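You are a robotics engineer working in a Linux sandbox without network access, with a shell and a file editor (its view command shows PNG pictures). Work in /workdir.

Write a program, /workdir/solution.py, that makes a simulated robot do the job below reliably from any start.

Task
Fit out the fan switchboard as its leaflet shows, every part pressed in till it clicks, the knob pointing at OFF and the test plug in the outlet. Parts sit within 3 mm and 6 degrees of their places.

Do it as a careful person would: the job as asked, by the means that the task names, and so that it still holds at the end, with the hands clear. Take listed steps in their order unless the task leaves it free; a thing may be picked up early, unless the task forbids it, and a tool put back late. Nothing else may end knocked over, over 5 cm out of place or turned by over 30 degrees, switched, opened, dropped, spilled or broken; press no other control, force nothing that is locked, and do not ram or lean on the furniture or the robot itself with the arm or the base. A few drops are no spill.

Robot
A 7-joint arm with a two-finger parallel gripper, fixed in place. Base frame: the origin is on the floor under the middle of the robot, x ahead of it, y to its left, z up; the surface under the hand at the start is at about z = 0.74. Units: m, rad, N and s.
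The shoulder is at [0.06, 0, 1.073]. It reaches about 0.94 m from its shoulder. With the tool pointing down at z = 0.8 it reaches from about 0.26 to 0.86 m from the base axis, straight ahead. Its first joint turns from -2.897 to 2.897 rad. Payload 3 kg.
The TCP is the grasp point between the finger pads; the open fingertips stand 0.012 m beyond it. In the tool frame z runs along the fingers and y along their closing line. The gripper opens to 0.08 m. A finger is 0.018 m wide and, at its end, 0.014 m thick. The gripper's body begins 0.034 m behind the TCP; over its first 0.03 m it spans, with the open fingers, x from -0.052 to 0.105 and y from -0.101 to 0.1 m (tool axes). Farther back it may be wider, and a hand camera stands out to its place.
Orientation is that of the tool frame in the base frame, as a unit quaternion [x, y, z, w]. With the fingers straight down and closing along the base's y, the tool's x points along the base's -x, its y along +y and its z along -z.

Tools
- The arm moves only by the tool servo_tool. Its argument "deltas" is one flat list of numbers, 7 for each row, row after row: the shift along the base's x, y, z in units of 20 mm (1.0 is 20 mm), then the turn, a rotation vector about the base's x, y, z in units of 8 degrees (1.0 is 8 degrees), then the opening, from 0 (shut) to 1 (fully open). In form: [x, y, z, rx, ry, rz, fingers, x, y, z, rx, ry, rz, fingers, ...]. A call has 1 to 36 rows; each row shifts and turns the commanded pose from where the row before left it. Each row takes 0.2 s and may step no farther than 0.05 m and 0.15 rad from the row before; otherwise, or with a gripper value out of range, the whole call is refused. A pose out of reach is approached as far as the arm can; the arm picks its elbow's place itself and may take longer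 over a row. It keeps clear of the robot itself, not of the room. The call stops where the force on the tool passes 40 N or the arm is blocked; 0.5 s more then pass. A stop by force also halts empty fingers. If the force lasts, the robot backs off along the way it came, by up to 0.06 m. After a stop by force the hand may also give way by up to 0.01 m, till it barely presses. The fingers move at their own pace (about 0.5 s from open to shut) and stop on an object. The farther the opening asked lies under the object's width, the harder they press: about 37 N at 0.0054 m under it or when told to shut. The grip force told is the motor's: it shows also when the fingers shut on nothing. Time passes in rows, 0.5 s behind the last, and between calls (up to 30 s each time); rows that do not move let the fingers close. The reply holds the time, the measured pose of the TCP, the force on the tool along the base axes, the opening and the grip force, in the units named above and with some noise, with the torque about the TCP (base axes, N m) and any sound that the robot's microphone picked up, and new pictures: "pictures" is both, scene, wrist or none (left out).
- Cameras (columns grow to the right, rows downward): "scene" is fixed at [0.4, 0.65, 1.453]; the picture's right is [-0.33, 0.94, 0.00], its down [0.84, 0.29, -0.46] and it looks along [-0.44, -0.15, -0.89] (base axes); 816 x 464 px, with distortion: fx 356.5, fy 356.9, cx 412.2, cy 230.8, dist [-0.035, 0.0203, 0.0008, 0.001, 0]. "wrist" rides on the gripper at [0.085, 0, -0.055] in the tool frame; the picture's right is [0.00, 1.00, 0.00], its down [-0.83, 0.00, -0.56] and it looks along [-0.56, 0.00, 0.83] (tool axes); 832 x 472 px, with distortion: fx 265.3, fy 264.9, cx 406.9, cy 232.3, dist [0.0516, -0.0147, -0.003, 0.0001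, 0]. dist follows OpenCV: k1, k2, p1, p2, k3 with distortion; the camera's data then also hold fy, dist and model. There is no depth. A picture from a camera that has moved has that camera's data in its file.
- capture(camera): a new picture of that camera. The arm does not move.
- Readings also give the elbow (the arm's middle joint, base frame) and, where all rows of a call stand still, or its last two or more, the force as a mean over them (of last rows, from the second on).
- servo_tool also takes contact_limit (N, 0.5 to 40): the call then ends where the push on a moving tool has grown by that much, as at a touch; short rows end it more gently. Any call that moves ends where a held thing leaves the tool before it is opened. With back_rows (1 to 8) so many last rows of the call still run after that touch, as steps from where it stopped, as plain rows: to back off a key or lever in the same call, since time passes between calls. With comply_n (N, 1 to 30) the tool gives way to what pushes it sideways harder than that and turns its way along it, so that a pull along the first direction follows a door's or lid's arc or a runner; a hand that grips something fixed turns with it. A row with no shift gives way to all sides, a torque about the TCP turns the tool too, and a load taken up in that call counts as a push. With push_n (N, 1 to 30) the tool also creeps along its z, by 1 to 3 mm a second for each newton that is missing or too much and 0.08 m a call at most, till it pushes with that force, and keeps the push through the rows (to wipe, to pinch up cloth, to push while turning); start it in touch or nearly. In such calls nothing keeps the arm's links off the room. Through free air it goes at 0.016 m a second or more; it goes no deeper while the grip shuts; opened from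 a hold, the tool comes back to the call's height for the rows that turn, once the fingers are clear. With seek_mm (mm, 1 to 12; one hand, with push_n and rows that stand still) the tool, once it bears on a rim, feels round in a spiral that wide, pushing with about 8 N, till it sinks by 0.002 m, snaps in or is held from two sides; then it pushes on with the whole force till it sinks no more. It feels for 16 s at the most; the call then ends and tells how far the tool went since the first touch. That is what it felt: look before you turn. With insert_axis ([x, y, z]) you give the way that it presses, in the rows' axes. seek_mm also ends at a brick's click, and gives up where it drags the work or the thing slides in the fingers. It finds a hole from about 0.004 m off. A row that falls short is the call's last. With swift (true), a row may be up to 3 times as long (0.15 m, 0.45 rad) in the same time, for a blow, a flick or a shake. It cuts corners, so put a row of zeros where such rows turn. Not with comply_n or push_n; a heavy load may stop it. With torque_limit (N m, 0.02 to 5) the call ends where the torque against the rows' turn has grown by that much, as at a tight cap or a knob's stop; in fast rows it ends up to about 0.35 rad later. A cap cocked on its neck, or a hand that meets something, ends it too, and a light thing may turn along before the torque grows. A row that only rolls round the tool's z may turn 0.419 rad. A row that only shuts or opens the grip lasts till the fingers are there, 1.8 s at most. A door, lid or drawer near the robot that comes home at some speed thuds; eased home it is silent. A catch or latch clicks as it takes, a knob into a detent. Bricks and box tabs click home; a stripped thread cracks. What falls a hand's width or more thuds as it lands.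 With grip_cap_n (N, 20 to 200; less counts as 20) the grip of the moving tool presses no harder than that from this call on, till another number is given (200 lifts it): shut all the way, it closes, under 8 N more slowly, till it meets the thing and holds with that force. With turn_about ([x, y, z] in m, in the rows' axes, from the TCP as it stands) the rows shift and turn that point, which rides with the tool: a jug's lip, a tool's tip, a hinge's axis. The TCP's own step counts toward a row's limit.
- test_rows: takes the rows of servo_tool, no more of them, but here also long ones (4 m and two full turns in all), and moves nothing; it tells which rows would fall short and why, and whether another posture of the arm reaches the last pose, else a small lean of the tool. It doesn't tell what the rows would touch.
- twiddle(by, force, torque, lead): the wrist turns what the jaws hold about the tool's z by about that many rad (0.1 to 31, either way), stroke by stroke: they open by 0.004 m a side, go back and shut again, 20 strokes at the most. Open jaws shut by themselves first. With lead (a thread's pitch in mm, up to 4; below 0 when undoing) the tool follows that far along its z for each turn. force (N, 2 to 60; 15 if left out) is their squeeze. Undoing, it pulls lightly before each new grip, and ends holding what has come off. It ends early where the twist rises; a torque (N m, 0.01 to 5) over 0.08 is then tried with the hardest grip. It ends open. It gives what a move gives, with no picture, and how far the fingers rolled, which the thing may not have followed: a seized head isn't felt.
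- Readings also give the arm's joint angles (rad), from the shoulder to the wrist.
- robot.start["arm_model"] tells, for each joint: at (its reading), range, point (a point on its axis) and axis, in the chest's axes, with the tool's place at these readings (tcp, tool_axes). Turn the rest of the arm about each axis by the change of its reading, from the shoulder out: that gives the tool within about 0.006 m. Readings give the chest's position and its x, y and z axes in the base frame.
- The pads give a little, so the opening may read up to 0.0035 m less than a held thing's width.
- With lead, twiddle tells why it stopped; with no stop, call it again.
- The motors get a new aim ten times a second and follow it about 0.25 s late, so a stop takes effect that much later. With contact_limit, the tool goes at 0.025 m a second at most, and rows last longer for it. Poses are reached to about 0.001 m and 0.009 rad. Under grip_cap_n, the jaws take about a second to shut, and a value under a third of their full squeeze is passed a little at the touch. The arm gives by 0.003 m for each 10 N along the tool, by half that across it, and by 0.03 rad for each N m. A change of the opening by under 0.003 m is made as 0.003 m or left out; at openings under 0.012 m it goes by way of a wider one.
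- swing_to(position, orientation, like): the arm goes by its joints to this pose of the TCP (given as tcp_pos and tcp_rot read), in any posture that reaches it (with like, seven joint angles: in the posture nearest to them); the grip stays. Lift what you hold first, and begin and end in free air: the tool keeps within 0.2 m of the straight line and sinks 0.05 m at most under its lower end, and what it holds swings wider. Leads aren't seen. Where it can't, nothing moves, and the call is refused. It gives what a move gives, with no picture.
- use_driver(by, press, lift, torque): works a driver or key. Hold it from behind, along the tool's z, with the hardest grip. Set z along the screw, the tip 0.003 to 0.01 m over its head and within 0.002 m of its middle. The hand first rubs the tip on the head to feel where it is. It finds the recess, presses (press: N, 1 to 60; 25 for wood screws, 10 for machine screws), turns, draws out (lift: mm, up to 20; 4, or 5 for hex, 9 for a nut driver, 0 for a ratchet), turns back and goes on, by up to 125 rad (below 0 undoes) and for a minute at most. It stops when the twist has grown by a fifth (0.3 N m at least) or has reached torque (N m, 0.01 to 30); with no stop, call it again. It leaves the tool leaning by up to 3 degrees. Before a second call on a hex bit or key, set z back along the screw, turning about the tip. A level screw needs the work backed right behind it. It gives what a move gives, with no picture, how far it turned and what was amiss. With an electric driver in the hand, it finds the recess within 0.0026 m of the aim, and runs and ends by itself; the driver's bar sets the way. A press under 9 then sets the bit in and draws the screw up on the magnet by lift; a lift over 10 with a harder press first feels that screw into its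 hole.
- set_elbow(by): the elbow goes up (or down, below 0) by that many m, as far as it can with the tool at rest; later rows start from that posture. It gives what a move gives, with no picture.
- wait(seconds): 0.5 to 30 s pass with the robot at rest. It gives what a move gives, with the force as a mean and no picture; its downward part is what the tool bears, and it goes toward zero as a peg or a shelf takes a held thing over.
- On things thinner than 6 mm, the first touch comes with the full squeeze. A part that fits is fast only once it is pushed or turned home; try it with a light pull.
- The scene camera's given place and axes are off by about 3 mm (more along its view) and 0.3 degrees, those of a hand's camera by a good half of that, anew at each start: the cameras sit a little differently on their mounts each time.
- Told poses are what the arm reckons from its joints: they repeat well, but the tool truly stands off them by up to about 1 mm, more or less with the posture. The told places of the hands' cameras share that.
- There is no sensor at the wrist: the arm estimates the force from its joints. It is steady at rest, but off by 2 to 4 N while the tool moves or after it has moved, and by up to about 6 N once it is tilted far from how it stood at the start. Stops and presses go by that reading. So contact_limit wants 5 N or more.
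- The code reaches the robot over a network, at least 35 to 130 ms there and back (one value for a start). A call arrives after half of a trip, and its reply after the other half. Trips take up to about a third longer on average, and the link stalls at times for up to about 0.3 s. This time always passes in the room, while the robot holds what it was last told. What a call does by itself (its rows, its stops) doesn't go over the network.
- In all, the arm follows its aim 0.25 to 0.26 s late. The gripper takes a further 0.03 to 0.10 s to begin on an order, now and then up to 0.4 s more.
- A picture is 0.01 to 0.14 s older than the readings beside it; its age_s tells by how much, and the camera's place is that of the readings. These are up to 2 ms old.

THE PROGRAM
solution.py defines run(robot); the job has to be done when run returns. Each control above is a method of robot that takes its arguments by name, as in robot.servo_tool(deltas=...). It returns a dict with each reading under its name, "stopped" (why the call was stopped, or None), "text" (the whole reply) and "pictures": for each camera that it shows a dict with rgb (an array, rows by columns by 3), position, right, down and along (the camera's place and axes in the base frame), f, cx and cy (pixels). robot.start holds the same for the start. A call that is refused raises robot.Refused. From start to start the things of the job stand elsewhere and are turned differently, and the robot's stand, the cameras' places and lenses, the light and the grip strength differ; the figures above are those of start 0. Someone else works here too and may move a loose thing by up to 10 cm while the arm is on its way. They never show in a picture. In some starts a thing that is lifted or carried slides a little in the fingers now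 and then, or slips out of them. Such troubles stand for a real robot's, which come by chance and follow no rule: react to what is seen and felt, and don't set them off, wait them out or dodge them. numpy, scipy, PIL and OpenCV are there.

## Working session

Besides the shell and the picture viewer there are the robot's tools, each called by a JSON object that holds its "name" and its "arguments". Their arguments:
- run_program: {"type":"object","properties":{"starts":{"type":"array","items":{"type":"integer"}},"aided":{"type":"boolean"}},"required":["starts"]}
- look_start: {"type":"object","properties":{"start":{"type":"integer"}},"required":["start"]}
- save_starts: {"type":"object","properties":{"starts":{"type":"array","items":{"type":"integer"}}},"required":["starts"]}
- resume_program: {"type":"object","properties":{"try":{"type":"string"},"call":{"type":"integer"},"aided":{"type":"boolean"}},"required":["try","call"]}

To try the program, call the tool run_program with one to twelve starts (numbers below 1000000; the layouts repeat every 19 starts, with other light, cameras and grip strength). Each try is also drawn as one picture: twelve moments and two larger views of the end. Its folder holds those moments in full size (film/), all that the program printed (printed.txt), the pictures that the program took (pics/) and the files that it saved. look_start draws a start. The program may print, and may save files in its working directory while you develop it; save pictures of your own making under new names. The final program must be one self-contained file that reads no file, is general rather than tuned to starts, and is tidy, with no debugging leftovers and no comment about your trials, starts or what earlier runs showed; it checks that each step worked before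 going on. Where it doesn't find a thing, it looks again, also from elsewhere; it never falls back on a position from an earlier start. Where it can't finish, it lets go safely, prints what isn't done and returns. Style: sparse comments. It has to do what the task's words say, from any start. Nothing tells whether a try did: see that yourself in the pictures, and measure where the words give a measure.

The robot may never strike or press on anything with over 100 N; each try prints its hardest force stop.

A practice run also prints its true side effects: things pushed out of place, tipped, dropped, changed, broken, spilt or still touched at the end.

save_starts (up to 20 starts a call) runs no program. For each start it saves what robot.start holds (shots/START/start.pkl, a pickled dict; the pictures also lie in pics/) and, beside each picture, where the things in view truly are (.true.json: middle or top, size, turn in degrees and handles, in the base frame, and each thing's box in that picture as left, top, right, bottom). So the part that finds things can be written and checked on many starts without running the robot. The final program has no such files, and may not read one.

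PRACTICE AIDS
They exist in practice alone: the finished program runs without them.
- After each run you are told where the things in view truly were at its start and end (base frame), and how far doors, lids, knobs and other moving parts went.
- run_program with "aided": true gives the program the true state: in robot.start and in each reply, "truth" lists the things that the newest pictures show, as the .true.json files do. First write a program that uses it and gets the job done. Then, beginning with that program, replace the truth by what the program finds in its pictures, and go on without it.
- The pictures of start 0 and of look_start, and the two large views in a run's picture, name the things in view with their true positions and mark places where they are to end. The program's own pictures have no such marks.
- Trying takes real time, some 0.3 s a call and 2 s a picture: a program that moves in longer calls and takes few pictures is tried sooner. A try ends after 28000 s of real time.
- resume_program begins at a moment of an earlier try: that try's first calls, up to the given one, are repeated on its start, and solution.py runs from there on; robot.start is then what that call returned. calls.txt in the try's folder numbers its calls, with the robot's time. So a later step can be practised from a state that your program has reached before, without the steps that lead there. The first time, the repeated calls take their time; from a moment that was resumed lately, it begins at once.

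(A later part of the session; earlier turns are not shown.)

```bash
cd /workdir; awk '$1>=176 && $1<=200' runs/041_start49/log.txt | cut -c1-230; echo; grep -h "stopped in" runs/041_start*/log.txt | grep -v "changed by as much" | cut -c1-30,100-330
```

```text
 178.0    #83 n2 {'push_n': 26, 'seek_mm': 3, 'insert_axis': [0, 0, -1]} [  34.5   -0.9   20.2 -179.3   -0.2    2.5] miss [-1.4  0.2 24.1 -0.3 -0.3 -1. ] F [-0.5, -0.5, 1.2] op 43.8 q [-1.3  1.5  1.  -2.2] ['the tool went since th
 178.9    #84 n1  [  34.6   -0.9   20.2 -179.3   -0.2    2.5] miss [ 0.1  0.  -0.  -0.  -0.  -0. ] F [-0.1, -0.9, -0.9] op 48.9 q [-1.3  1.5  1.  -2.2] 
 180.3    #85 n4  [  34.3   -0.6   64.8 -179.3   -0.2    2.5] miss [-0.3 -0.2  0.4 -0.  -0.  -0. ] F [1.3, -1.0, -0.2] op 48.9 q [-1.4  1.4  1.1 -2.2] 
 180.3 inspect second switch (call 85)
 181.2    #86 n2 {'pictures': 'wrist'} [  34.4   -0.4   64.7 -179.3   -0.2    2.5] miss [ 0.1 -0.2  0.1 -0.  -0.  -0. ] F [1.3, -1.0, -0.1] op 48.9 q [-1.4  1.4  1.1 -2.2] 
 181.2   view 22
 181.2   track [ 33.5   0.3 -18.2  -0.1   0.7   0.1] moved [-0.2  0.3 -0.2 -0.1  0.7  0.1] e0.73 c0.92 m0.00
 181.2  seen second switch click [-0.2  0.3 -0.2 -0.1  0.7  0.1]
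 181.2 advance regulator (call 86)
 181.2 take regulator (call 86)
 181.2  plan regulator  grip [   0.    0.  -33.   -0.   -0. -180.] gap 58 rest None 0.1s
 184.2    #88 n8  [  -9.2 -134.5   38.7  165.2   70.9   -1.3] miss [-0.  -0.5  0.2  0.1  0.1  0. ] F [0.0, -1.2, 0.3] op 57.9 q [-1.4  1.5  0.9 -2.8] 
 185.1    #89 n2 {'pictures': 'wrist'} [  -8.6 -134.7   38.3  165.3   70.9   -1.3] miss [ 0.3  0.6  0.4  0.1  0.1 -0. ] F [-0.2, -1.5, 0.3] op 57.9 q [-1.4  1.5  0.9 -2.8] 
 185.1   view 23
 185.1   track [  -9.3 -135.3  -39.1   -1.2   -0.2 -133.5] moved [   0.    0.   -0.    0.    0. -180.] e0.00 c0.00 m0.02
 185.1 TROUBLE the regulator is not where it was
 185.1 free_hand (call 89)
 188.5    #90 n2  [  -8.3 -135.3   83.9  165.3   70.9   -1.3] miss [-0.4  0.6 -0.6  0.   0.  -0. ] F [0.5, -1.1, -0.5] op 57.9 q [-1.7  1.3  0.9 -2.7] 
 188.5 advance regulator (call 90)
 188.5 UNTWIST [2.519, 0.874, -1.653, 2.862, 1.278, 0.935, -2.656]
 193.1    #92 n18  [-45.1 -65.9 270.4 153.8 -93.1  -0.5] miss [-0.6  0.9  0.4 -0.2 -0.3  0. ] F [-0.2, -0.6, 0.7] op 57.9 q [-2.1  0.7  1.3 -0.5] 
 193.1 free_hand (call 92)
 193.1 advance regulator (call 92)
 193.1 UNTWIST [2.552, 0.862, -2.129, 2.52, 0.745, 1.267, -0.529]
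 195.2    #94 n7  [-44.6 -66.2 270.5 153.9 -92.9  -0.2] miss [-0.1 -0.3  0.3 -0.1 -0.   0. ] F [0.5, 0.1, -0.2] op 57.9 q [-2.1  0.7  1.3 -0.5] 

 102.1    #44 n2 {'push_n': 26-0.8   0.1] miss [-2.2 -0.2 21.7 -0.6  0.2  0.6] F [1.6, -1.3, 1.9] op 44.1 q [-0.1  0.1  0.3 -1.1] ['the tool went since the first touch: [0.0001, 0.0011, -0.017', 'heard: snap', 'stopped in row 2: it sank and bears again, or is h
 128.8    #57 n2 {'push_n': 26-0.   -0. ] miss [-1.4 -0.8 20.5 -0.1 -0.2  0.2] F [-0.2, 0.2, 2.9] op 44.1 q [-1.3  1.6  1.3 -2. ] ['the tool went since the first touch: [0.0005, 0.0003, -0.016', 'heard: snap', 'stopped in row 2: it sank and bears again, or is h
 153.4    #70 n2 {'push_n': 26-0.5  -0.7] miss [-1.4 -0.1 20.7 -0.2 -0.2  0.5] F [0.0, 0.6, 1.8] op 44.1 q [-1.3  1.6  1.3 -2. ] ['the tool went since the first touch: [-0.0001, 0.0006, -0.01', 'heard: snap', 'stopped in row 2: it sank and bears again, or is he
 178.0    #83 n2 {'push_n': 26.3   -0.2    2.5] miss [-1.4  0.2 24.1 -0.3 -0.3 -1. ] F [-0.5, -0.5, 1.2] op 43.8 q [-1.3  1.5  1.  -2.2] ['the tool went since the first touch: [0.0003, 0.0011, -0.019', 'heard: snap', 'stopped in row 2: it sank and bears again, 
 271.7    #126 n2 {'push_n': 29.7   -0.5    1.6] miss [ 0.1  0.4 20.1  0.2  0.4 -0.2] F [-2.0, -1.5, 2.5] op 43.8 q [-0.1  0.1  0.3 -1.3] ['the tool went since the first touch: [-0.0003, 0.0003, -0.00', 'heard: snap', 'stopped in row 2: it sank and bears again,
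 296.7    #139 n2 {'push_n': 2  0.   -0.2] miss [-1.1  0.4 20.3 -0.1 -0.1  0.2] F [0.8, -1.1, 1.2] op 44.7 q [-0.1  0.1  0.2 -1.4] ['the tool went since the first touch: [-0.0003, 0.0001, -0.01', 'heard: snap', 'stopped in row 2: it sank and bears again, or is 
 337.9    #166 n1  [   0.5     F [0.0, -1.5, 1.0] op 60.3 q [-0.2  0.2  0.3 -1.3] ['heard: snap', 'stopped in row 1: the force on the tool passed its limit at ']
 364.1    #178 n2 {'push_n': 26.4 -162.9   -1.6] miss [ 0.  -0.1 13.6 -1.  -0.1 -0.1] F [0.7, -1.8, 1.3] op 22.8 q [-0.5  0.5  0.3  0.7] ['the tool went since the first touch: [-0.0003, -0.0005, -0.0', 'heard: snap', 'stopped in row 2: it sank and bears again, 
 380.8    #188 n10  [ 73.   32] F [-0.3, -1.1, 1.8] op 0.0 q [-0.3  0.1  0.4 -1.3] ['stopped in row 9: the held thing left the tool; the commande']
 575.4    #258 n2 {'push_n': 2  0.7  -0.4] miss [ 0.7 -0.8 19.7 -0.2  0.2 -0.2] F [0.9, -1.7, 2.5] op 39.3 q [-0.3  0.2  0.3 -1.5] ['the tool went since the first touch: [0.0003, 0.0001, -0.011', 'heard: snap', 'stopped in row 2: it sank and bears again, or is 
  85.6    #33 n2 {'push_n': 26 0.9   0.1] miss [-2.   0.2 21.8  0.8  0.7  0.9] F [0.4, 0.2, 3.8] op 44.0 q [ 0.2 -0.2  0.6 -0.9] ['the tool went since the first touch: [-0.0023, 0.0009, -0.01', 'heard: snap', 'stopped in row 2: it sank and bears again, or is he
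 108.8    #47 n2 {'push_n': 26.8    0.2    5.3] miss [ 0.7  0.6 20.9 -0.5  0.2 -0.1] F [-0.3, -0.1, 3.5] op 44.0 q [ 0.2 -0.1  0.5 -1. ] ['the tool went since the first touch: [-0.0007, 0.0002, -0.01', 'heard: snap', 'stopped in row 2: it sank and bears again, 
 132.0    #61 n2 {'push_n': 26 0.3   0.6] miss [-1.2 -0.3 21.4  0.   0.6  0. ] F [-1.5, 0.8, 1.8] op 44.0 q [ 0.2 -0.2  0.6 -0.9] ['the tool went since the first touch: [-0.0004, 0.0003, -0.01', 'heard: snap', 'stopped in row 2: it sank and bears again, or is h
 154.7    #74 n2 {'push_n': 26.    -0.5    1.5] miss [-0.7  0.6 21.6 -0.5  0.9  0.1] F [1.0, -0.3, 1.4] op 44.0 q [ 0.2 -0.2  0.5 -1.1] ['the tool went since the first touch: [-0.001, 0.0006, -0.017', 'heard: snap', 'stopped in row 2: it sank and bears again, o
 183.0    #87 n2 {'push_n': 26.7   -0.5   -0. ] miss [-0.8  0.1 21.  -0.7  0.  -1.7] F [-0.5, -0.8, 2.9] op 44.0 q [ 0.2 -0.2  0.5 -1. ] ['the tool went since the first touch: [-0.0001, 0.0005, -0.01', 'heard: snap', 'stopped in row 2: it sank and bears again, 
 212.9    #100 n2 {'push_n': 29.6    0.3   -0.2] miss [-0.8  0.1 20.6  0.4  0.3  0.1] F [-2.6, 0.0, 1.4] op 44.6 q [ 0.2 -0.2  0.5 -1.1] ['the tool went since the first touch: [-0.0001, 0.0003, -0.00', 'heard: snap', 'stopped in row 2: it sank and bears again, 
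 272.1    #136 n2 {'push_n': 26.5 -127.    -0.2] miss [ 0.2  0.4 12.2  0.2  0.7 -0.1] F [0.0, 0.5, 0.0] op 22.3 q [ 0.5 -0.5  0.6 -2.4] ['the tool went since the first touch: [0.0002, -0.0003, -0.00', 'heard: snap', 'stopped in row 2: it sank and bears again, o
 308.4    #156 n2 {'push_n': 29.9    0.9    0.8] miss [-0.9 -0.7 20.4 -0.   0.3 -0.1] F [0.1, -0.6, 5.7] op 39.4 q [ 0.2 -0.2  0.5 -1.1] ['the tool went since the first touch: [-0.0002, 0.0003, -0.01', 'heard: snap', 'stopped in row 2: it sank and bears again, 
  84.6    #33 n2 {'push_n': 26-0.1   0.9] miss [-0.5  0.1 21.1 -1.  -1.  -1.6] F [0.2, 1.1, -0.7] op 44.0 q [-0.1  0.1  0.5 -1.1] ['the tool went since the first touch: [0.0006, -0.0001, -0.01', 'heard: snap', 'stopped in row 2: it sank and bears again, or is h
 107.3    #46 n2 {'push_n': 26.9    0.1   -1.2] miss [-1.9  0.1 21.1 -0.1  1.2 -0. ] F [-1.2, -1.1, 3.2] op 43.7 q [-0.1  0.1  0.5 -1.1] ['the tool went since the first touch: [-0.001, 0.0007, -0.017', 'heard: snap', 'stopped in row 2: it sank and bears again, 
 133.1    #60 n2 {'push_n': 26 0.6  -1.4] miss [-0.3 -0.4 20.9 -0.7  0.7 -1.5] F [0.7, -0.8, 2.6] op 44.0 q [-0.1  0.1  0.4 -1.2] ['the tool went since the first touch: [0.0, 0.0006, -0.0166]', 'heard: snap', 'stopped in row 2: it sank and bears again, or is he
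 156.8    #73 n2 {'push_n': 26.9   -0.9   -0.6] miss [-1.  -0.  21.1 -0.5 -0.7 -0.6] F [-0.2, -1.6, 2.5] op 44.0 q [-0.1  0.1  0.4 -1.3] ['the tool went since the first touch: [0.0005, 0.0, -0.0109]', 'heard: snap', 'stopped in row 2: it sank and bears again, o
 185.8    #86 n2 {'push_n': 26.7   -0.5   -0.1] miss [-0.2  0.8 21.3  0.1 -0.   0.1] F [0.0, 0.4, 0.5] op 44.0 q [-0.1  0.1  0.4 -1.2] ['the tool went since the first touch: [-0.0002, -0.0002, -0.0', 'heard: snap', 'stopped in row 2: it sank and bears again, or
 217.8    #99 n2 {'push_n': 26.7   -0.1    0.7] miss [-0.5  0.6 20.4  0.3 -0.4  0.4] F [-1.4, 0.0, 2.6] op 44.7 q [-0.1  0.1  0.3 -1.4] ['the tool went since the first touch: [-0.0004, -0.0001, -0.0', 'heard: snap', 'stopped in row 2: it sank and bears again, o
 292.3    #139 n2 {'push_n': 2103.1  -0.3] miss [-1.   0.2 13.3  0.1 -0.3  0. ] F [0.8, 1.2, 0.7] op 23.0 q [ 0.3 -0.3  0.4 -2.2] ['the tool went since the first touch: [-0.0006, -0.0007, -0.0', 'heard: snap', 'stopped in row 2: it sank and bears again, or is h
 317.0    #148 n4  [ 171.   11 F [0.3, 0.3, -1.3] op 0.0 q [ 0.1  0.   0.6 -1.5] ['stopped in row 4: the held thing left the tool; the commande']
 441.0    #205 n21  [  59.3  -] F [-0.6, 0.0, -0.5] op 0.0 q [-0.6  0.2  0.4  0. ] ['stopped in row 11: the held thing left the tool; the command']
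 569.2    #258 n2 {'push_n': 29.8    1.1    0.4] miss [-0.5 -0.9 20.1  0.3  0.2  1.2] F [0.5, -0.1, 0.7] op 39.2 q [-0.3  0.3  0.4 -1.5] ['the tool went since the first touch: [-0.0002, 0.0001, -0.01', 'heard: snap', 'stopped in row 2: it sank and bears again, 
  75.3    #30 n9  [-74.2 -94.83, 0.6, -1.2] op 0.0 q [ 0.3 -0.2  0.5 -0.2] ['stopped in row 5: the held thing left the tool; the commande']
 152.2    #62 n2 {'push_n': 26-0.2   0.4] miss [-1.2 -0.5 21.3  0.4  0.7  0.5] F [-1.1, 1.2, 3.1] op 44.0 q [ 0.2 -0.2  0.5 -0.8] ['the tool went since the first touch: [-0.0006, 0.0004, -0.01', 'heard: snap', 'stopped in row 2: it sank and bears again, or is h
 178.1    #76 n2 {'push_n': 26-0.2   0.6] miss [-0.8 -0.1 21.5 -0.5  0.7 -0. ] F [-2.0, 1.4, 3.1] op 44.0 q [ 0.1 -0.2  0.5 -0.9] ['the tool went since the first touch: [-0.0003, 0.0005, -0.01', 'heard: snap', 'stopped in row 2: it sank and bears again, or is h
 204.1    #90 n2 {'push_n': 26 0.3  -1.1] miss [-0.6 -0.4 21.2  0.2  1.   0.7] F [-3.5, 1.1, 3.4] op 44.0 q [ 0.1 -0.1  0.5 -0.9] ['the tool went since the first touch: [-0.0004, 0.0004, -0.01', 'heard: snap', 'stopped in row 2: it sank and bears again, or is h
 227.4    #104 n2 {'push_n': 2 -0.5   0.2] miss [-0.8  0.3 20.4 -0.2  0.6 -0. ] F [-1.7, -0.5, 5.3] op 44.0 q [ 0.1 -0.2  0.4 -1. ] ['the tool went since the first touch: [-0.0002, 0.0004, -0.01', 'heard: snap', 'stopped in row 2: it sank and bears again, or is
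 252.9    #118 n2 {'push_n': 2179.9   0. ] miss [-1.  -0.7 20.7 -0.   0.9 -0.3] F [-2.6, 0.0, 2.6] op 44.0 q [-0.3  0.3  0.4  1.9] ['the tool went since the first touch: [0.0002, -0.0011, -0.01', 'heard: snap', 'stopped in row 2: it sank and bears again, or is 
 288.3    #131 n2 {'push_n': 20.2 -179.8   -0.4] miss [-1.1 -0.1 20.9 -0.3  0.1 -0. ] F [1.1, 0.5, 3.0] op 44.8 q [-0.2  0.3  0.4  1.8] ['the tool went since the first touch: [0.0, 0.0001, -0.0011]', 'heard: snap', 'stopped in row 2: it sank and bears again, or
 349.3    #166 n2 {'push_n': 26.1  127.4    0.4] miss [-1.4  0.4 13.2  0.6 -0.8  0.7] F [0.1, 0.5, 3.8] op 23.0 q [ 0.  -0.   0.4  0.5] ['the tool went since the first touch: [0.0001, 0.0003, -0.001', 'heard: snap', 'stopped in row 2: it sank and bears again, o
 376.0    #180 n2 {'push_n': 2179.7  -0.1] miss [-0.8  1.3 19.9 -0.  -0.4  0.5] F [0.7, -1.3, 5.2] op 39.2 q [-0.3  0.2  0.4  1.8] ['the tool went since the first touch: [0.0, 0.0002, -0.0107]', 'heard: snap', 'stopped in row 2: it sank and bears again, or is h
  85.1    #33 n2 {'push_n': 26-0.1   0.7] miss [-1.1  0.  20.8  0.6  0.5  1.5] F [0.4, 1.3, 1.0] op 44.2 q [-0.4  0.4  0.4 -1.5] ['the tool went since the first touch: [-0.0004, 0.0008, -0.01', 'heard: snap', 'stopped in row 2: it sank and bears again, or is he
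 109.2    #46 n2 {'push_n': 26-0.8  -1.4] miss [ 0.4  0.3 20.1 -0.6  0.2 -0.1] F [-0.3, -0.4, 2.9] op 44.2 q [-0.4  0.4  0.4 -1.5] ['the tool went since the first touch: [0.0002, 0.0, -0.0161]', 'heard: snap', 'stopped in row 2: it sank and bears again, or is h
 133.8    #59 n2 {'push_n': 26-0.2  -1.1] miss [-0.4  0.3 20.4 -0.   1.1 -0.2] F [-0.7, 1.8, -0.6] op 44.2 q [-0.3  0.4  0.4 -1.6] ['the tool went since the first touch: [0.0, 0.0007, -0.0113]', 'heard: snap', 'stopped in row 2: it sank and bears again, or is h
 156.9    #72 n2 {'push_n': 26-0.7  -2.3] miss [-1.2 -0.7 21.4  0.5  0.3  1. ] F [1.1, 0.4, 0.8] op 44.2 q [-0.4  0.5  0.4 -1.8] ['the tool went since the first touch: [-0.0003, 0.001, -0.016', 'heard: snap', 'stopped in row 2: it sank and bears again, or is he
 186.0    #85 n2 {'push_n': 26-0.4  -0.7] miss [-1.3  0.4 20.8  0.2  0.4  0.5] F [0.0, 0.2, -0.3] op 44.2 q [-0.2  0.3  0.3 -1.5] ['the tool went since the first touch: [-0.0002, 0.0004, -0.00', 'heard: snap', 'stopped in row 2: it sank and bears again, or is h
 211.9    #98 n2 {'push_n': 26 0.1  -2.2] miss [-0.2  0.3 20.8 -0.8 -1.3 -0.2] F [-1.0, 0.6, 1.5] op 44.8 q [-0.2  0.3  0.3 -1.7] ['the tool went since the first touch: [-0.0001, 0.0001, -0.01', 'heard: snap', 'stopped in row 2: it sank and bears again, or is h
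 272.1    #133 n2 {'push_n': 26.8 -102.1   -0.4] miss [-0.6  0.4 13.3  0.6  0.7 -0. ] F [0.3, 0.4, -0.2] op 22.7 q [-0.1  0.1  0.3 -2.6] ['the tool went since the first touch: [-0.0005, 0.0, -0.001]', 'heard: snap', 'stopped in row 2: it sank and bears again, o
 349.1    #170 n2 {'push_n': 2 -0.4   0.4] miss [-0.4 -0.8 20.2 -0.2 -0.2 -0.2] F [1.1, 0.4, 0.0] op 39.4 q [-0.1  0.   0.3 -1.5] ['the tool went since the first touch: [0.0001, -0.0001, -0.01', 'heard: snap', 'stopped in row 2: it sank and bears again, or is h
 150.4    #58 n2 {'push_n': 26 0.3  -0.2] miss [-1.7  0.2 21.7 -0.4  0.  -0.3] F [-3.1, 0.6, 2.4] op 44.0 q [ 0.  -0.   0.5 -1. ] ['the tool went since the first touch: [-0.0007, 0.0005, -0.01', 'heard: snap', 'stopped in row 2: it sank and bears again, or is h
 172.0    #71 n2 {'push_n': 26 0.1  -4. ] miss [-0.7  0.1 20.1 -0.2 -0.1 -0.3] F [-1.3, -1.8, 0.3] op 44.0 q [ 0.1 -0.   0.5 -1.1] ['the tool went since the first touch: [-0.0005, 0.0001, -0.01', 'heard: snap', 'stopped in row 2: the force on the tool passed it
 195.2    #84 n2 {'push_n': 26-0.1  -1.7] miss [-1.   0.   9.6 -0.2 -1.1  0. ] F [-2.9, -2.5, 1.9] op 44.0 q [ 0.1 -0.   0.5 -1.1] ['the tool went since the first touch: [-0.0006, 0.0, -0.0056]', 'stopped in row 2: it sank and bears again, or is held from t']
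 237.2    #116 n2 {'push_n': 2  0.9  -0.2] miss [-2.6  0.4 21.8 -0.1 -0.2 -0.6] F [0.3, 0.3, 1.2] op 44.0 q [ 0.1 -0.1  0.4 -1.2] ['the tool went since the first touch: [-0.0018, 0.0013, -0.01', 'heard: snap', 'stopped in row 2: the force on the tool passed its
 266.5    #129 n2 {'push_n': 2  0.2  -0.1] miss [ 0.2  1.1 18.5 -1.8  0.5 -2. ] F [-1.9, -2.2, -0.3] op 44.0 q [ 0.  -0.   0.5 -1.2] ['the tool went since the first touch: [-0.0008, -0.0007, -0.0', 'stopped in row 2: it sank and bears again, or is held from t']
 269.8    #133 n1  [ -1.6  -0..5, -1.7, 2.4] op 44.0 q [ 0.  -0.   0.5 -1.2] ['stopped in row 1: the force on the tool passed its limit at ']
 305.5    #155 n2 {'push_n': 2  0.1  -1.1] miss [-1.5  0.5 21.4 -0.3 -0.5  0.2] F [-3.2, -3.9, 0.9] op 44.7 q [ 0.1 -0.1  0.4 -1.3] ['the tool went since the first touch: [-0.0008, -0.0001, -0.0', 'heard: snap', 'stopped in row 2: it sank and bears again, or is
 385.5    #198 n2 {'push_n': 2-75.5  -1.8] miss [-0.2  0.6 13.1 -0.5 -0.8 -0.3] F [-2.4, -2.4, 1.1] op 23.0 q [ 0.  -0.   0.5 -0.3] ['the tool went since the first touch: [-0.0002, -0.0004, -0.0', 'heard: snap', 'stopped in row 2: it sank and bears again, or is
 409.4    #211 n2 {'push_n': 2 -0.5  -0.2] miss [-1.4 -1.3 21.3 -1.1 -0.9 -0.7] F [-2.6, -0.5, 0.3] op 39.4 q [ 0.2 -0.1  0.5 -1.2] ['the tool went since the first touch: [0.0007, 0.0002, -0.011', 'heard: snap', 'stopped in row 2: it sank and bears again, or is
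 109.3    #44 n2 {'push_n': 26 0.7  -2.4] miss [-1.7 -0.4 22.3  0.1 -0.2  0.1] F [-2.7, 1.5, -0.2] op 44.1 q [ 0.4 -0.4  0.5 -0.7] ['the tool went since the first touch: [-0.0018, 0.0017, -0.01', 'heard: snap', 'stopped in row 2: the force on the tool passed it
 134.4    #57 n2 {'push_n': 26.9   -0.4    1.2] miss [-0.7  0.1 20.9 -1.2  0.4 -0.4] F [-1.7, 0.4, 1.6] op 44.1 q [ 0.4 -0.4  0.5 -0.7] ['the tool went since the first touch: [0.0001, 0.0005, -0.010', 'heard: snap', 'stopped in row 2: it sank and bears again, o
 162.0    #70 n2 {'push_n': 26-0.    0.4] miss [ 0.  -0.1 20.4 -0.5  1.8  0.2] F [-1.9, -1.2, 2.0] op 44.1 q [ 0.4 -0.4  0.5 -0.7] ['the tool went since the first touch: [-0.0005, 0.0009, -0.01', 'heard: snap', 'stopped in row 2: it sank and bears again, or is 
 184.0    #83 n2 {'push_n': 26 0.6  -2.8] miss [ 0.1 -0.2 20.9  0.1  0.5 -0.4] F [-1.6, -0.4, 2.3] op 44.1 q [ 0.4 -0.4  0.4 -0.8] ['the tool went since the first touch: [-0.0005, 0.0003, -0.01', 'heard: snap', 'stopped in row 2: it sank and bears again, or is 
 281.4    #121 n2 {'push_n': 2 -0.4  -1. ] miss [-0.1  0.2 21.  -0.6  0.1 -0.3] F [-2.6, -0.2, 0.4] op 44.1 q [ 0.3 -0.4  0.4 -0.8] ['the tool went since the first touch: [0.0, 0.0002, -0.0012]', 'heard: snap', 'stopped in row 2: it sank and bears again, or is 
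 311.9    #134 n2 {'push_n': 20.     0.8    0.9] miss [-1.3 -0.  20.9  0.1 -0.4  0.3] F [-1.7, 2.2, 0.2] op 44.8 q [ 0.3 -0.4  0.4 -0.9] ['the tool went since the first touch: [-0.0002, -0.0001, -0.0', 'heard: snap', 'stopped in row 2: it sank and bears again, 
 368.1    #169 n2 {'push_n': 2163.4   0.1] miss [-0.1 -0.4 13.   0.  -0.3  0.1] F [-2.2, 1.1, 0.6] op 23.1 q [ 0.  -0.   0.4  1.2] ['the tool went since the first touch: [0.0002, -0.0003, -0.00', 'heard: snap', 'stopped in row 2: it sank and bears again, or is 
 426.2    #193 n2 {'push_n': 2179.8  -0.6] miss [-1.5  0.8 20.9  0.4 -0.5  1.2] F [-1.4, 0.4, 0.4] op 39.2 q [-0.2  0.1  0.4  1.9] ['the tool went since the first touch: [0.0001, 0.0002, -0.012', 'heard: snap', 'stopped in row 2: it sank and bears again, or is 
  84.7    #34 n2 {'push_n': 26-0.4  -0. ] miss [-1.7 -0.2 20.2  0.7  0.5  1.2] F [1.1, 2.0, 0.7] op 44.0 q [ 0.3 -0.4  0.7 -0.8] ['the tool went since the first touch: [-0.0013, 0.0012, -0.01', 'heard: snap', 'stopped in row 2: it sank and bears again, or is he
 110.4    #47 n2 {'push_n': 26.    -0.5   -0.4] miss [-1.5  0.1 20.4 -0.1  0.1 -0. ] F [0.0, -1.4, 3.1] op 44.0 q [ 0.3 -0.4  0.7 -0.8] ['the tool went since the first touch: [-0.0004, 0.0002, -0.01', 'heard: snap', 'stopped in row 2: the force on the tool pass
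 137.7    #61 n2 {'push_n': 26 0.7  -0.8] miss [-0.7  0.2 21.7 -1.   0.4 -0.7] F [-0.1, 0.2, 0.0] op 44.0 q [ 0.4 -0.4  0.7 -0.9] ['the tool went since the first touch: [0.0001, 0.0006, -0.011', 'heard: snap', 'stopped in row 2: it sank and bears again, or is h
 161.5    #74 n2 {'push_n': 26-0.    1.4] miss [-1.5 -0.1 20.9 -0.6  0.6 -0. ] F [-1.1, -4.1, 4.3] op 44.0 q [ 0.3 -0.4  0.6 -0.9] ['the tool went since the first touch: [-0.0002, 0.0006, -0.01', 'heard: snap', 'stopped in row 2: it sank and bears again, or is 
 191.9    #88 n2 {'push_n': 26.8   -0.1   -0.5] miss [-1.  -0.3 20.2  0.2  0.3  0.3] F [-1.6, -1.8, 1.6] op 44.0 q [ 0.4 -0.4  0.6 -0.9] ['the tool went since the first touch: [-0.0004, 0.0, -0.0011]', 'heard: snap', 'stopped in row 2: it sank and bears again, 
 215.4    #101 n2 {'push_n': 2  0.4  -0.8] miss [-0.9  1.  21.1 -0.  -0.4  0.3] F [-1.1, -1.7, 3.0] op 44.7 q [ 0.4 -0.4  0.6 -1. ] ['the tool went since the first touch: [-0.0009, -0.0001, -0.0', 'heard: snap', 'stopped in row 2: it sank and bears again, or is
 281.6    #137 n2 {'push_n': 24.5 -161.7    2.7] miss [-1.4 -0.1 13.5  0.6 -0.4 -0.1] F [1.4, 0.7, 0.4] op 22.8 q [0.  0.  0.7 1.1] ['the tool went since the first touch: [0.0001, 0.0002, -0.001', 'heard: snap', 'stopped in row 2: it sank and bears again, or is
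 307.2    #150 n2 {'push_n': 20.  -179.9    0.2] miss [-0.6  1.3 20.   0.  -0.5 -0.1] F [2.0, 0.9, -0.4] op 39.3 q [-0.1  0.2  0.6  1.8] ['the tool went since the first touch: [0.0, 0.0003, -0.011]', 'heard: snap', 'stopped in row 2: it sank and bears again, or
 108.2    #44 n2 {'push_n': 26-0.2  -0.5] miss [-1.7  0.1 22.9 -0.6  0.   0. ] F [-1.0, 0.3, 3.9] op 43.9 q [ 0.2 -0.2  0.3 -1.6] ['the tool went since the first touch: [-0.0018, 0.0, -0.0181]', 'heard: snap', 'stopped in row 2: it sank and bears again, or is h
 132.8    #58 n2 {'push_n': 26-0.2   1.4] miss [-1.1 -0.2 21.3 -0.2  0.9  0.2] F [-0.3, 0.3, 3.6] op 43.9 q [ 0.2 -0.3  0.3 -1.6] ['the tool went since the first touch: [-0.0006, 0.0, -0.011]', 'heard: snap', 'stopped in row 2: it sank and bears again, or is he
 187.8    #83 n2 {'push_n': 26-0.2  -0.7] miss [-2.   0.8 21.4 -0.6  0.7 -0.3] F [-1.9, -1.4, 2.6] op 43.9 q [ 0.4 -0.4  0.4 -1.6] ['the tool went since the first touch: [-0.0009, -0.0003, -0.0', 'heard: snap', 'stopped in row 2: it sank and bears again, or is 
 214.3    #96 n2 {'push_n': 26-0.2   0.2] miss [-1.3 -0.4 20.4 -0.6  0.3 -0.2] F [-1.7, -0.8, 2.7] op 43.9 q [ 0.4 -0.5  0.4 -1.7] ['the tool went since the first touch: [-0.0011, 0.0003, -0.01', 'heard: snap', 'stopped in row 2: it sank and bears again, or is 
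 244.0    #109 n2 {'push_n': 29.8    0.8    0.5] miss [ 0.1  0.4 20.4 -0.9  0.6 -1.1] F [-1.7, -0.1, 3.4] op 44.2 q [ 0.4 -0.5  0.4 -1.6] ['the tool went since the first touch: [-0.0002, 0.0004, -0.00', 'heard: snap', 'stopped in row 2: it sank and bears again,
 275.3    #123 n2 {'push_n': 29.7    0.6    0.7] miss [-0.5 -0.  21.4  0.2 -0.1  0.2] F [-1.9, 1.8, 2.5] op 44.6 q [ 0.4 -0.5  0.4 -1.7] ['the tool went since the first touch: [-0.0003, 0.0, -0.0013]', 'heard: snap', 'stopped in row 2: it sank and bears again, 
 308.6    #145 n1  [ -0.7   0..5, -0.3, 1.9] op 60.0 q [ 0.5 -0.5  0.4 -1.6] ['heard: snap', 'stopped in row 1: the force on the tool passed its limit at ']
 335.3    #157 n2 {'push_n': 26.4  127.4    1.4] miss [ 0.7  0.2 12.  -0.1 -1.2 -0. ] F [-0.7, 0.0, 1.8] op 22.8 q [ 0.5 -0.5  0.4 -0. ] ['the tool went since the first touch: [-0.0001, -0.0007, -0.0', 'heard: snap', 'stopped in row 2: it sank and bears again, 
 411.4    #183 n4  [ 118.1 -11 F [-1.4, 0.7, 1.3] op 0.0 q [ 0.6 -0.6  0.4 -0.8] ['stopped in row 4: the held thing left the tool; the commande']
 558.2    #240 n2 {'push_n': 2179.6   0.3] miss [-0.9  0.8 19.6  0.2 -0.   0.9] F [-1.1, 1.2, 2.2] op 39.4 q [ 0.3 -0.3  0.4  1.3] ['the tool went since the first touch: [0.0001, 0.0002, -0.011', 'heard: snap', 'stopped in row 2: it sank and bears again, or is 
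  81.9    #33 n2 {'push_n': 26-0.1   1.8] miss [-1.6 -0.1 21.7 -0.6  1.  -0.4] F [-2.6, 0.8, 5.3] op 44.0 q [-0.3  0.3  0.3 -1.3] ['the tool went since the first touch: [0.0006, 0.0003, -0.011', 'heard: snap', 'stopped in row 2: it sank and bears again, or is h
 134.2    #58 n2 {'push_n': 26-0.2  -0.2] miss [-1.1  0.5 21.  -0.2 -0.1  0.1] F [-2.1, 1.9, 3.4] op 44.0 q [-0.3  0.4  0.3 -1.5] ['the tool went since the first touch: [-0.0001, 0.0001, -0.01', 'heard: snap', 'stopped in row 2: it sank and bears again, or is h
 162.6    #72 n2 {'push_n': 26 0.5   0.3] miss [-1.9 -0.5 20.5 -0.   0.4  0.1] F [1.2, 0.9, 2.4] op 44.0 q [-0.5  0.5  0.3 -1.6] ['the tool went since the first touch: [0.0013, 0.0, -0.0169]', 'heard: snap', 'stopped in row 2: it sank and bears again, or is hel
 187.7    #85 n2 {'push_n': 26 0.3  -3.3] miss [-0.7 -0.3 21.6 -0.1  0.3 -0.1] F [-1.4, 3.4, 3.4] op 44.0 q [-0.6  0.8  0.3 -1.9] ['the tool went since the first touch: [0.0009, 0.0003, -0.016', 'heard: snap', 'stopped in row 2: it sank and bears again, or is h
 218.7    #99 n2 {'push_n': 2679.6  -0.2] miss [ 0.3  0.6 20.6  0.   1.5  0.7] F [-2.6, -0.5, -0.9] op 44.0 q [-0.8  0.8  0.4  1.3] ['the tool went since the first touch: [-0.0003, -0.0003, -0.0', 'heard: snap', 'stopped in row 2: it sank and bears again, or is
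 251.7    #112 n2 {'push_n': 2 -0.1  -0.4] miss [-0.8  0.4 20.7  0.1 -0.2  0.5] F [-1.9, 3.3, 0.4] op 44.8 q [-0.5  0.5  0.3 -1.8] ['the tool went since the first touch: [0.0001, 0.0005, -0.001', 'heard: snap', 'stopped in row 2: it sank and bears again, or is 
 324.2    #152 n2 {'push_n': 23.2   75.7    0.8] miss [-0.2 -0.2 12.6 -0.  -0.3  0.1] F [-1.4, 2.7, 1.3] op 22.8 q [-0.5  0.4  0.3 -0.7] ['the tool went since the first touch: [0.0, 0.0005, -0.008]', 'heard: snap', 'stopped in row 2: it sank and bears again, or
 361.0    #165 n2 {'push_n': 20.2 -179.8    0.1] miss [-0.2  1.6 19.7  0.3  0.2 -0.3] F [-2.3, 2.0, 2.1] op 39.2 q [-0.9  0.9  0.5  1.1] ['the tool went since the first touch: [0.0001, -0.0001, -0.01', 'heard: snap', 'stopped in row 2: it sank and bears again, 
 151.0    #58 n2 {'push_n': 26 0.3  -0.4] miss [-1.9 -0.4 20.6  0.  -0.3  0. ] F [0.1, 1.3, 3.2] op 44.1 q [-0.   0.   0.4 -1. ] ['the tool went since the first touch: [-0.0003, 0.0002, -0.01', 'heard: snap', 'stopped in row 2: it sank and bears again, or is he
 174.9    #72 n2 {'push_n': 26.    -0.4    0.2] miss [-1.  -0.7 20.7 -0.1  0.1 -0.1] F [0.9, -2.4, 1.4] op 44.1 q [-0.   0.   0.4 -1.1] ['the tool went since the first touch: [0.0002, 0.0006, -0.015', 'heard: snap', 'stopped in row 2: the force on the tool pass
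 201.2    #85 n2 {'push_n': 26 0.1  -0. ] miss [-0.9 -0.5 21.2 -0.5  0.1 -0.3] F [-1.3, 0.4, 2.9] op 44.1 q [-0.   0.   0.4 -1.1] ['the tool went since the first touch: [0.0002, 0.0004, -0.011', 'heard: snap', 'stopped in row 2: it sank and bears again, or is h
 228.4    #98 n2 {'push_n': 26.2    0.    -0.8] miss [-1.5 -0.3 22.  -0.5  0.1 -0.3] F [-1.0, 0.1, 1.2] op 43.9 q [-0.1  0.   0.4 -1.2] ['the tool went since the first touch: [-0.0002, 0.001, -0.017', 'heard: snap', 'stopped in row 2: it sank and bears again, o
 252.7    #111 n2 {'push_n': 29.6    0.1    0.1] miss [-0.6  0.6 20.5 -0.4  0.3 -0.2] F [1.9, -2.4, 2.3] op 44.3 q [-0.   0.   0.4 -1.2] ['the tool went since the first touch: [-0.0003, 0.0001, -0.01', 'heard: snap', 'stopped in row 2: it sank and bears again, 
 318.6    #146 n4  [-212.5 -13 F [1.4, -0.1, 0.1] op 0.0 q [ 0.   0.   0.5 -2.2] ['stopped in row 4: the held thing left the tool; the commande']
 476.7    #209 n36  [-110.7 -1  86.9] F [0.0, -1.1, 1.1] op 0.0 q [-0.7 -0.4  0.9  0.7] ['stopped in row 20: the held thing left the tool; the command']
 590.1    #260 n4  [  -2.6 -12 F [0.0, -1.0, -1.4] op 0.0 q [-0.7  0.5  0.3 -0.3] ['stopped in row 4: the held thing left the tool; the commande']
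 672.9    #307 n2 {'push_n': 29.9   -0.3    0.2] miss [-1.1  0.8 21.3 -0.1  0.1 -0.3] F [-1.9, 1.9, 2.2] op 44.8 q [-0.4  0.5  0.4 -1.6] ['the tool went since the first touch: [-0.0004, 0.0, -0.0008]', 'heard: snap', 'stopped in row 2: it sank and bears again, 
 738.4    #342 n2 {'push_n': 23.2  146.6   -0.1] miss [-0.3 -0.  13.3  0.8 -0.4 -0.3] F [1.5, -0.6, 2.8] op 23.0 q [-0.8  0.8  0.6  0.2] ['the tool went since the first touch: [-0.0001, 0.0001, -0.00', 'heard: snap', 'stopped in row 2: it sank and bears again, 
 765.2    #351 n4  [ 105.4  16 F [0.2, 1.7, 2.4] op 0.0 q [-0.1  0.1  0.2 -3.1] ['stopped in row 4: the held thing left the tool; the commande']
 914.5    #411 n2 {'push_n': 2 -0.2  -0.2] miss [-0.3 -0.5 21.  -0.  -0.4  0.2] F [-0.4, -0.7, 1.6] op 39.3 q [-0.2  0.2  0.4 -1.5] ['the tool went since the first touch: [0.0002, 0.0001, -0.010', 'heard: snap', 'stopped in row 2: it sank and bears again, or is
  84.6    #33 n2 {'push_n': 26 0.6  -0.1] miss [-2.9  0.6 22.2  0.3  1.4  0.9] F [-0.7, -1.7, 0.8] op 44.1 q [-0.2  0.2  0.5 -1.3] ['the tool went since the first touch: [0.0017, 0.0023, -0.018', 'heard: snap', 'stopped in row 2: it sank and bears again, or is 
 110.6    #46 n2 {'push_n': 26-1.7  -0.5] miss [-0.6 -0.4 20.3 -0.3  0.   1.1] F [-1.3, 1.5, 3.4] op 44.1 q [-0.2  0.2  0.5 -1.4] ['the tool went since the first touch: [0.0004, 0.0002, -0.015', 'heard: snap', 'stopped in row 2: it sank and bears again, or is h
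 133.0    #60 n2 {'push_n': 26 0.   -4. ] miss [-0.5  1.1 20.  -0.7 -0.1 -1. ] F [-1.6, 1.6, 3.3] op 44.1 q [-0.2  0.3  0.4 -1.5] ['the tool went since the first touch: [0.0, 0.001, -0.0166]', 'heard: snap', 'stopped in row 2: it sank and bears again, or is hel
 158.1    #74 n2 {'push_n': 26-0.1  -1.8] miss [-1.1 -0.1 22.  -0.6 -0.6  0. ] F [-1.7, 1.7, 3.0] op 44.1 q [-0.2  0.3  0.4 -1.6] ['the tool went since the first touch: [0.0001, 0.0, -0.0165]', 'heard: snap', 'stopped in row 2: it sank and bears again, or is he
 182.9    #87 n2 {'push_n': 26.4 -179.6   -0.4] miss [-1.2 -0.7 20.4  0.1  0.   0. ] F [-2.9, 1.6, 3.6] op 44.1 q [-0.7  0.8  0.6  1.3] ['the tool went since the first touch: [-0.0008, 0.0, -0.0167]', 'heard: snap', 'stopped in row 2: it sank and bears again, o
 215.4    #102 n2 {'push_n': 2 -0.5  -0.6] miss [-1.9  0.  21.1 -0.5 -0.2 -0.1] F [0.2, 0.1, 1.0] op 44.8 q [-0.2  0.3  0.4 -1.7] ['the tool went since the first touch: [0.0001, 0.0007, -0.016', 'heard: snap', 'stopped in row 2: it sank and bears again, or is h
 276.3    #137 n2 {'push_n': 25.7 -178.9    0.4] miss [-2.1 -1.  14.8 -0.4 -0.2 -0.1] F [-1.0, -1.6, 2.3] op 23.2 q [-0.8  0.8  0.6  1.1] ['the tool went since the first touch: [-0.002, -0.0016, -0.00', 'heard: snap', 'stopped in row 2: it sank and bears again,
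 303.8    #150 n2 {'push_n': 2179.5  -1.2] miss [ 0.1  1.3 19.2  0.7  0.3 -0.1] F [-1.7, 0.1, 2.5] op 39.1 q [-0.8  0.8  0.6  1.1] ['the tool went since the first touch: [0.0003, -0.0005, -0.01', 'heard: snap', 'stopped in row 2: it sank and bears again, or is 
```

```bash
cd /workdir && awk '$1>=255 && $1<=640' runs/041_start59/log.txt | grep -E "track|plan|TROUBLE|   outlet| n1 |stopped|no reach" | cut -c1-200
```

```text
 256.0   track [ -0.6  -0.1 -17.6   0.1   0.9  -0.1] moved [-0.6 -0.1  0.4  0.1  0.9 -0.1] e0.86 c0.58 m0.73
 256.0  plan outlet  grip [   0.    0.  -33.   -0.   -0. -180.] gap 58 rest None 0.1s
 261.4   track [-213.  -135.3  -38.7   -0.4    0.5  -93.8] moved [-0.3 -0.6 -0.2  0.1  0.4  0.1] e0.90 c0.88 m0.91
 264.8    #118 n4 {'contact_limit': 8} [-212.6 -135.7    0.3  123.1 -131.2    0.1] miss [ 0.3 -0.2 -5.9  0.1  0.2 -0.1] F [-0.4, 0.5, 0.0] op 58.1 q [-0.2  0.2  0.4  0.8] ['stopped in row 4: the force
 264.8 TROUBLE the fingers met something on the way to the outlet
 292.4    outlet [-212.5 -135.6  -39.2   -0.8    0.5  -93.9]
 292.4  plan outlet  grip [  0.   0. -33.   0.   0.   0.] gap 52 rest None 0.1s
 312.1   track [-212.8 -136.4  -39.4   -0.7    0.2  -94.2] moved [ 0.8 -0.3 -0.2  0.2 -0.1 -0.3] e0.82 c0.88 m0.86
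 317.0    #145 n1  [-212.8 -136.5   -6.6  131.8  122.3   -0.6] miss [-0.1  0.   0.1 -0.   0.  -0. ] F [-0.9, 0.0, 2.6] op 44.6 q [ 0.  -0.   0.4 -2.2] 
 318.6    #146 n4  [-212.5 -136.4   38.2  131.7  122.4   -0.6] miss [ 0.   0.3  0.2 -0.   0.  -0.1] F [1.4, -0.1, 0.1] op 0.0 q [ 0.   0.   0.5 -2.2] ['stopped in row 4: the held thing left the tool; 
 318.6 TROUBLE the outlet has left the fingers
 350.1    outlet [245.9 263.6 -11.1 -71.3  66.1  66.6]
 350.1  no plan outlet
 350.1  no plan outlet
 350.1 TROUBLE the hand finds no way to take the outlet
 409.6    no reach [-318.1  142.8  157.9  176.1  -11.1   29. ]
 428.7    outlet [-144.7 -134.3  -11.6 -110.4 -142.1    1.9]
 428.7  plan outlet  grip [   0.    -9.8    0.7 -119.3  119.3   15.7] gap 58 rest [ -72.6 -131.2  -17.   -80.9   46.7  -46.7] 7.5s
 466.1   track [-144.3 -134.2  -11.7 -110.4 -142.     1.6] moved [ 0.   0.4  0.  -0.1  0.2  0. ] e0.89 c0.24 m0.00
 470.9    #207 n1  [-154.5 -136.8  -11.1  -20.7  164.4    2.3] miss [ 0.   0.   0.1 -0.   0.  -0. ] F [2.4, -0.1, 0.2] op 41.8 q [-0.8  0.5  0.6  1.9] 
 476.7    #209 n36  [-110.7 -134.8   69.6 -127.7   72.6  -27.5] miss [ 18.4 -15.6 -52.7 -16.8 -14.5  86.9] F [0.0, -1.1, 1.1] op 0.0 q [-0.7 -0.4  0.9  0.7] ['stopped in row 20: the held thing left th
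 476.7 TROUBLE the arm was stopped on its way
 504.4    no reach [-313.7  107.9  144.  -174.4  -14.3  -33.7]
 523.9    outlet [ -26.7 -146.   -20.1   65.6   57.8   67.2]
 523.9  plan outlet  grip [ -0.    6.9 -29.   46.7  46.7 -80.9] gap 58 rest [  -0.  -124.   -39.4   -0.    -0.   120. ] 6.7s
 559.2   track [ -28.1 -146.1  -20.4   65.6   57.7   67.4] moved [-0.3 -0.1 -1.3 -0.   0.   0.1] e0.84 c0.81 m0.88
 564.1    #248 n1  [  -1.  -149.2   -9.4 -175.1   11.9   32.1] miss [ 0.4 -0.4  0.1  0.   0.   0. ] F [1.9, 1.9, -0.2] op 43.9 q [-0.9  1.8  0.6 -2.4] 
 572.3   track [  -9.1 -130.4   -9.    11.    19.3  118.8] moved [-1.2  0.9 -1.3  0.  -0.  -0.2] e0.95 c0.86 m0.00
 575.5    #252 n11 {'contact_limit': 6} [  -5.8 -126.6   -4.1 -153.4  -41.6  -58.7] miss [ 3.6  0.5 -4.2 -0.1 -0.2 -0.2] F [0.9, -0.1, 3.0] op 43.9 q [-0.9 -0.4  0.5 -0.8] ['stopped in row 11: the for
 576.8    #253 n1  [  -6.3 -125.9   -4.1 -153.   -41.5  -59. ] miss [-0.1 -0.9 -0.1  0.1  0.3  0.1] F [-0.7, -0.3, 0.9] op 51.9 q [-0.9 -0.4  0.5 -0.8] 
 578.2  plan outlet  grip [  0.   0. -33.   0.   0.   0.] gap 58 rest None 0.1s
 583.8   track [  -2.6 -124.   -39.8    0.3   -0.8  119.4] moved [ 1.3  2.2 -0.4 -0.5 -0.6 -0.6] e0.79 c0.82 m0.91
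 588.7    #259 n1  [  -2.6 -124.6   -7.7 -155.2   90.6    0.5] miss [ 0.6  0.6  0.6  0.1  0.1 -0. ] F [2.7, -1.2, 1.1] op 44.6 q [-0.4  0.7  0.2 -0.5] 
 590.1    #260 n4  [  -2.6 -124.    37.6 -155.3   90.6    0.6] miss [-0.5 -0.5 -0.3 -0.1 -0.1  0. ] F [0.0, -1.0, -1.4] op 0.0 q [-0.7  0.5  0.3 -0.3] ['stopped in row 4: the held thing left the tool;
 590.1 TROUBLE the outlet has left the fingers
 611.1    no reach [ 103.4  112.6  107.7 -176.3  -16.4  -23.5]
 611.1    no reach [  60.9   81.3  107.7 -176.3  -16.4  -23.5]
 611.1    no reach [  18.5   50.   107.7 -176.3  -16.4  -23.5]
 611.1    no reach [-172.1   88.7  132.8 -177.7   -4.1  -25.7]
 611.1    no reach [-145.5   65.8  132.8 -177.7   -4.1  -25.7]
 611.1    no reach [-119.    42.8  132.8 -177.7   -4.1  -25.7]
 611.1    no reach [-299.8  115.4  143.8 -174.6  -13.   -34.1]
 611.1    no reach [-239.2   84.4  143.8 -174.6  -13.   -34.1]
 611.1    no reach [-178.6   53.4  143.8 -174.6  -13.   -34.1]
 611.1    no reach [-230.4  -35.   143.9   25.2 -165.4    2.8]
 611.1    no reach [-156.   -21.   143.9   25.2 -165.4    2.8]
 611.1    no reach [ -81.5   -7.   143.9   25.2 -165.4    2.8]
 617.9    outlet [  -2.6 -124.1  -39.5    0.1   -0.7  120.6]
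```

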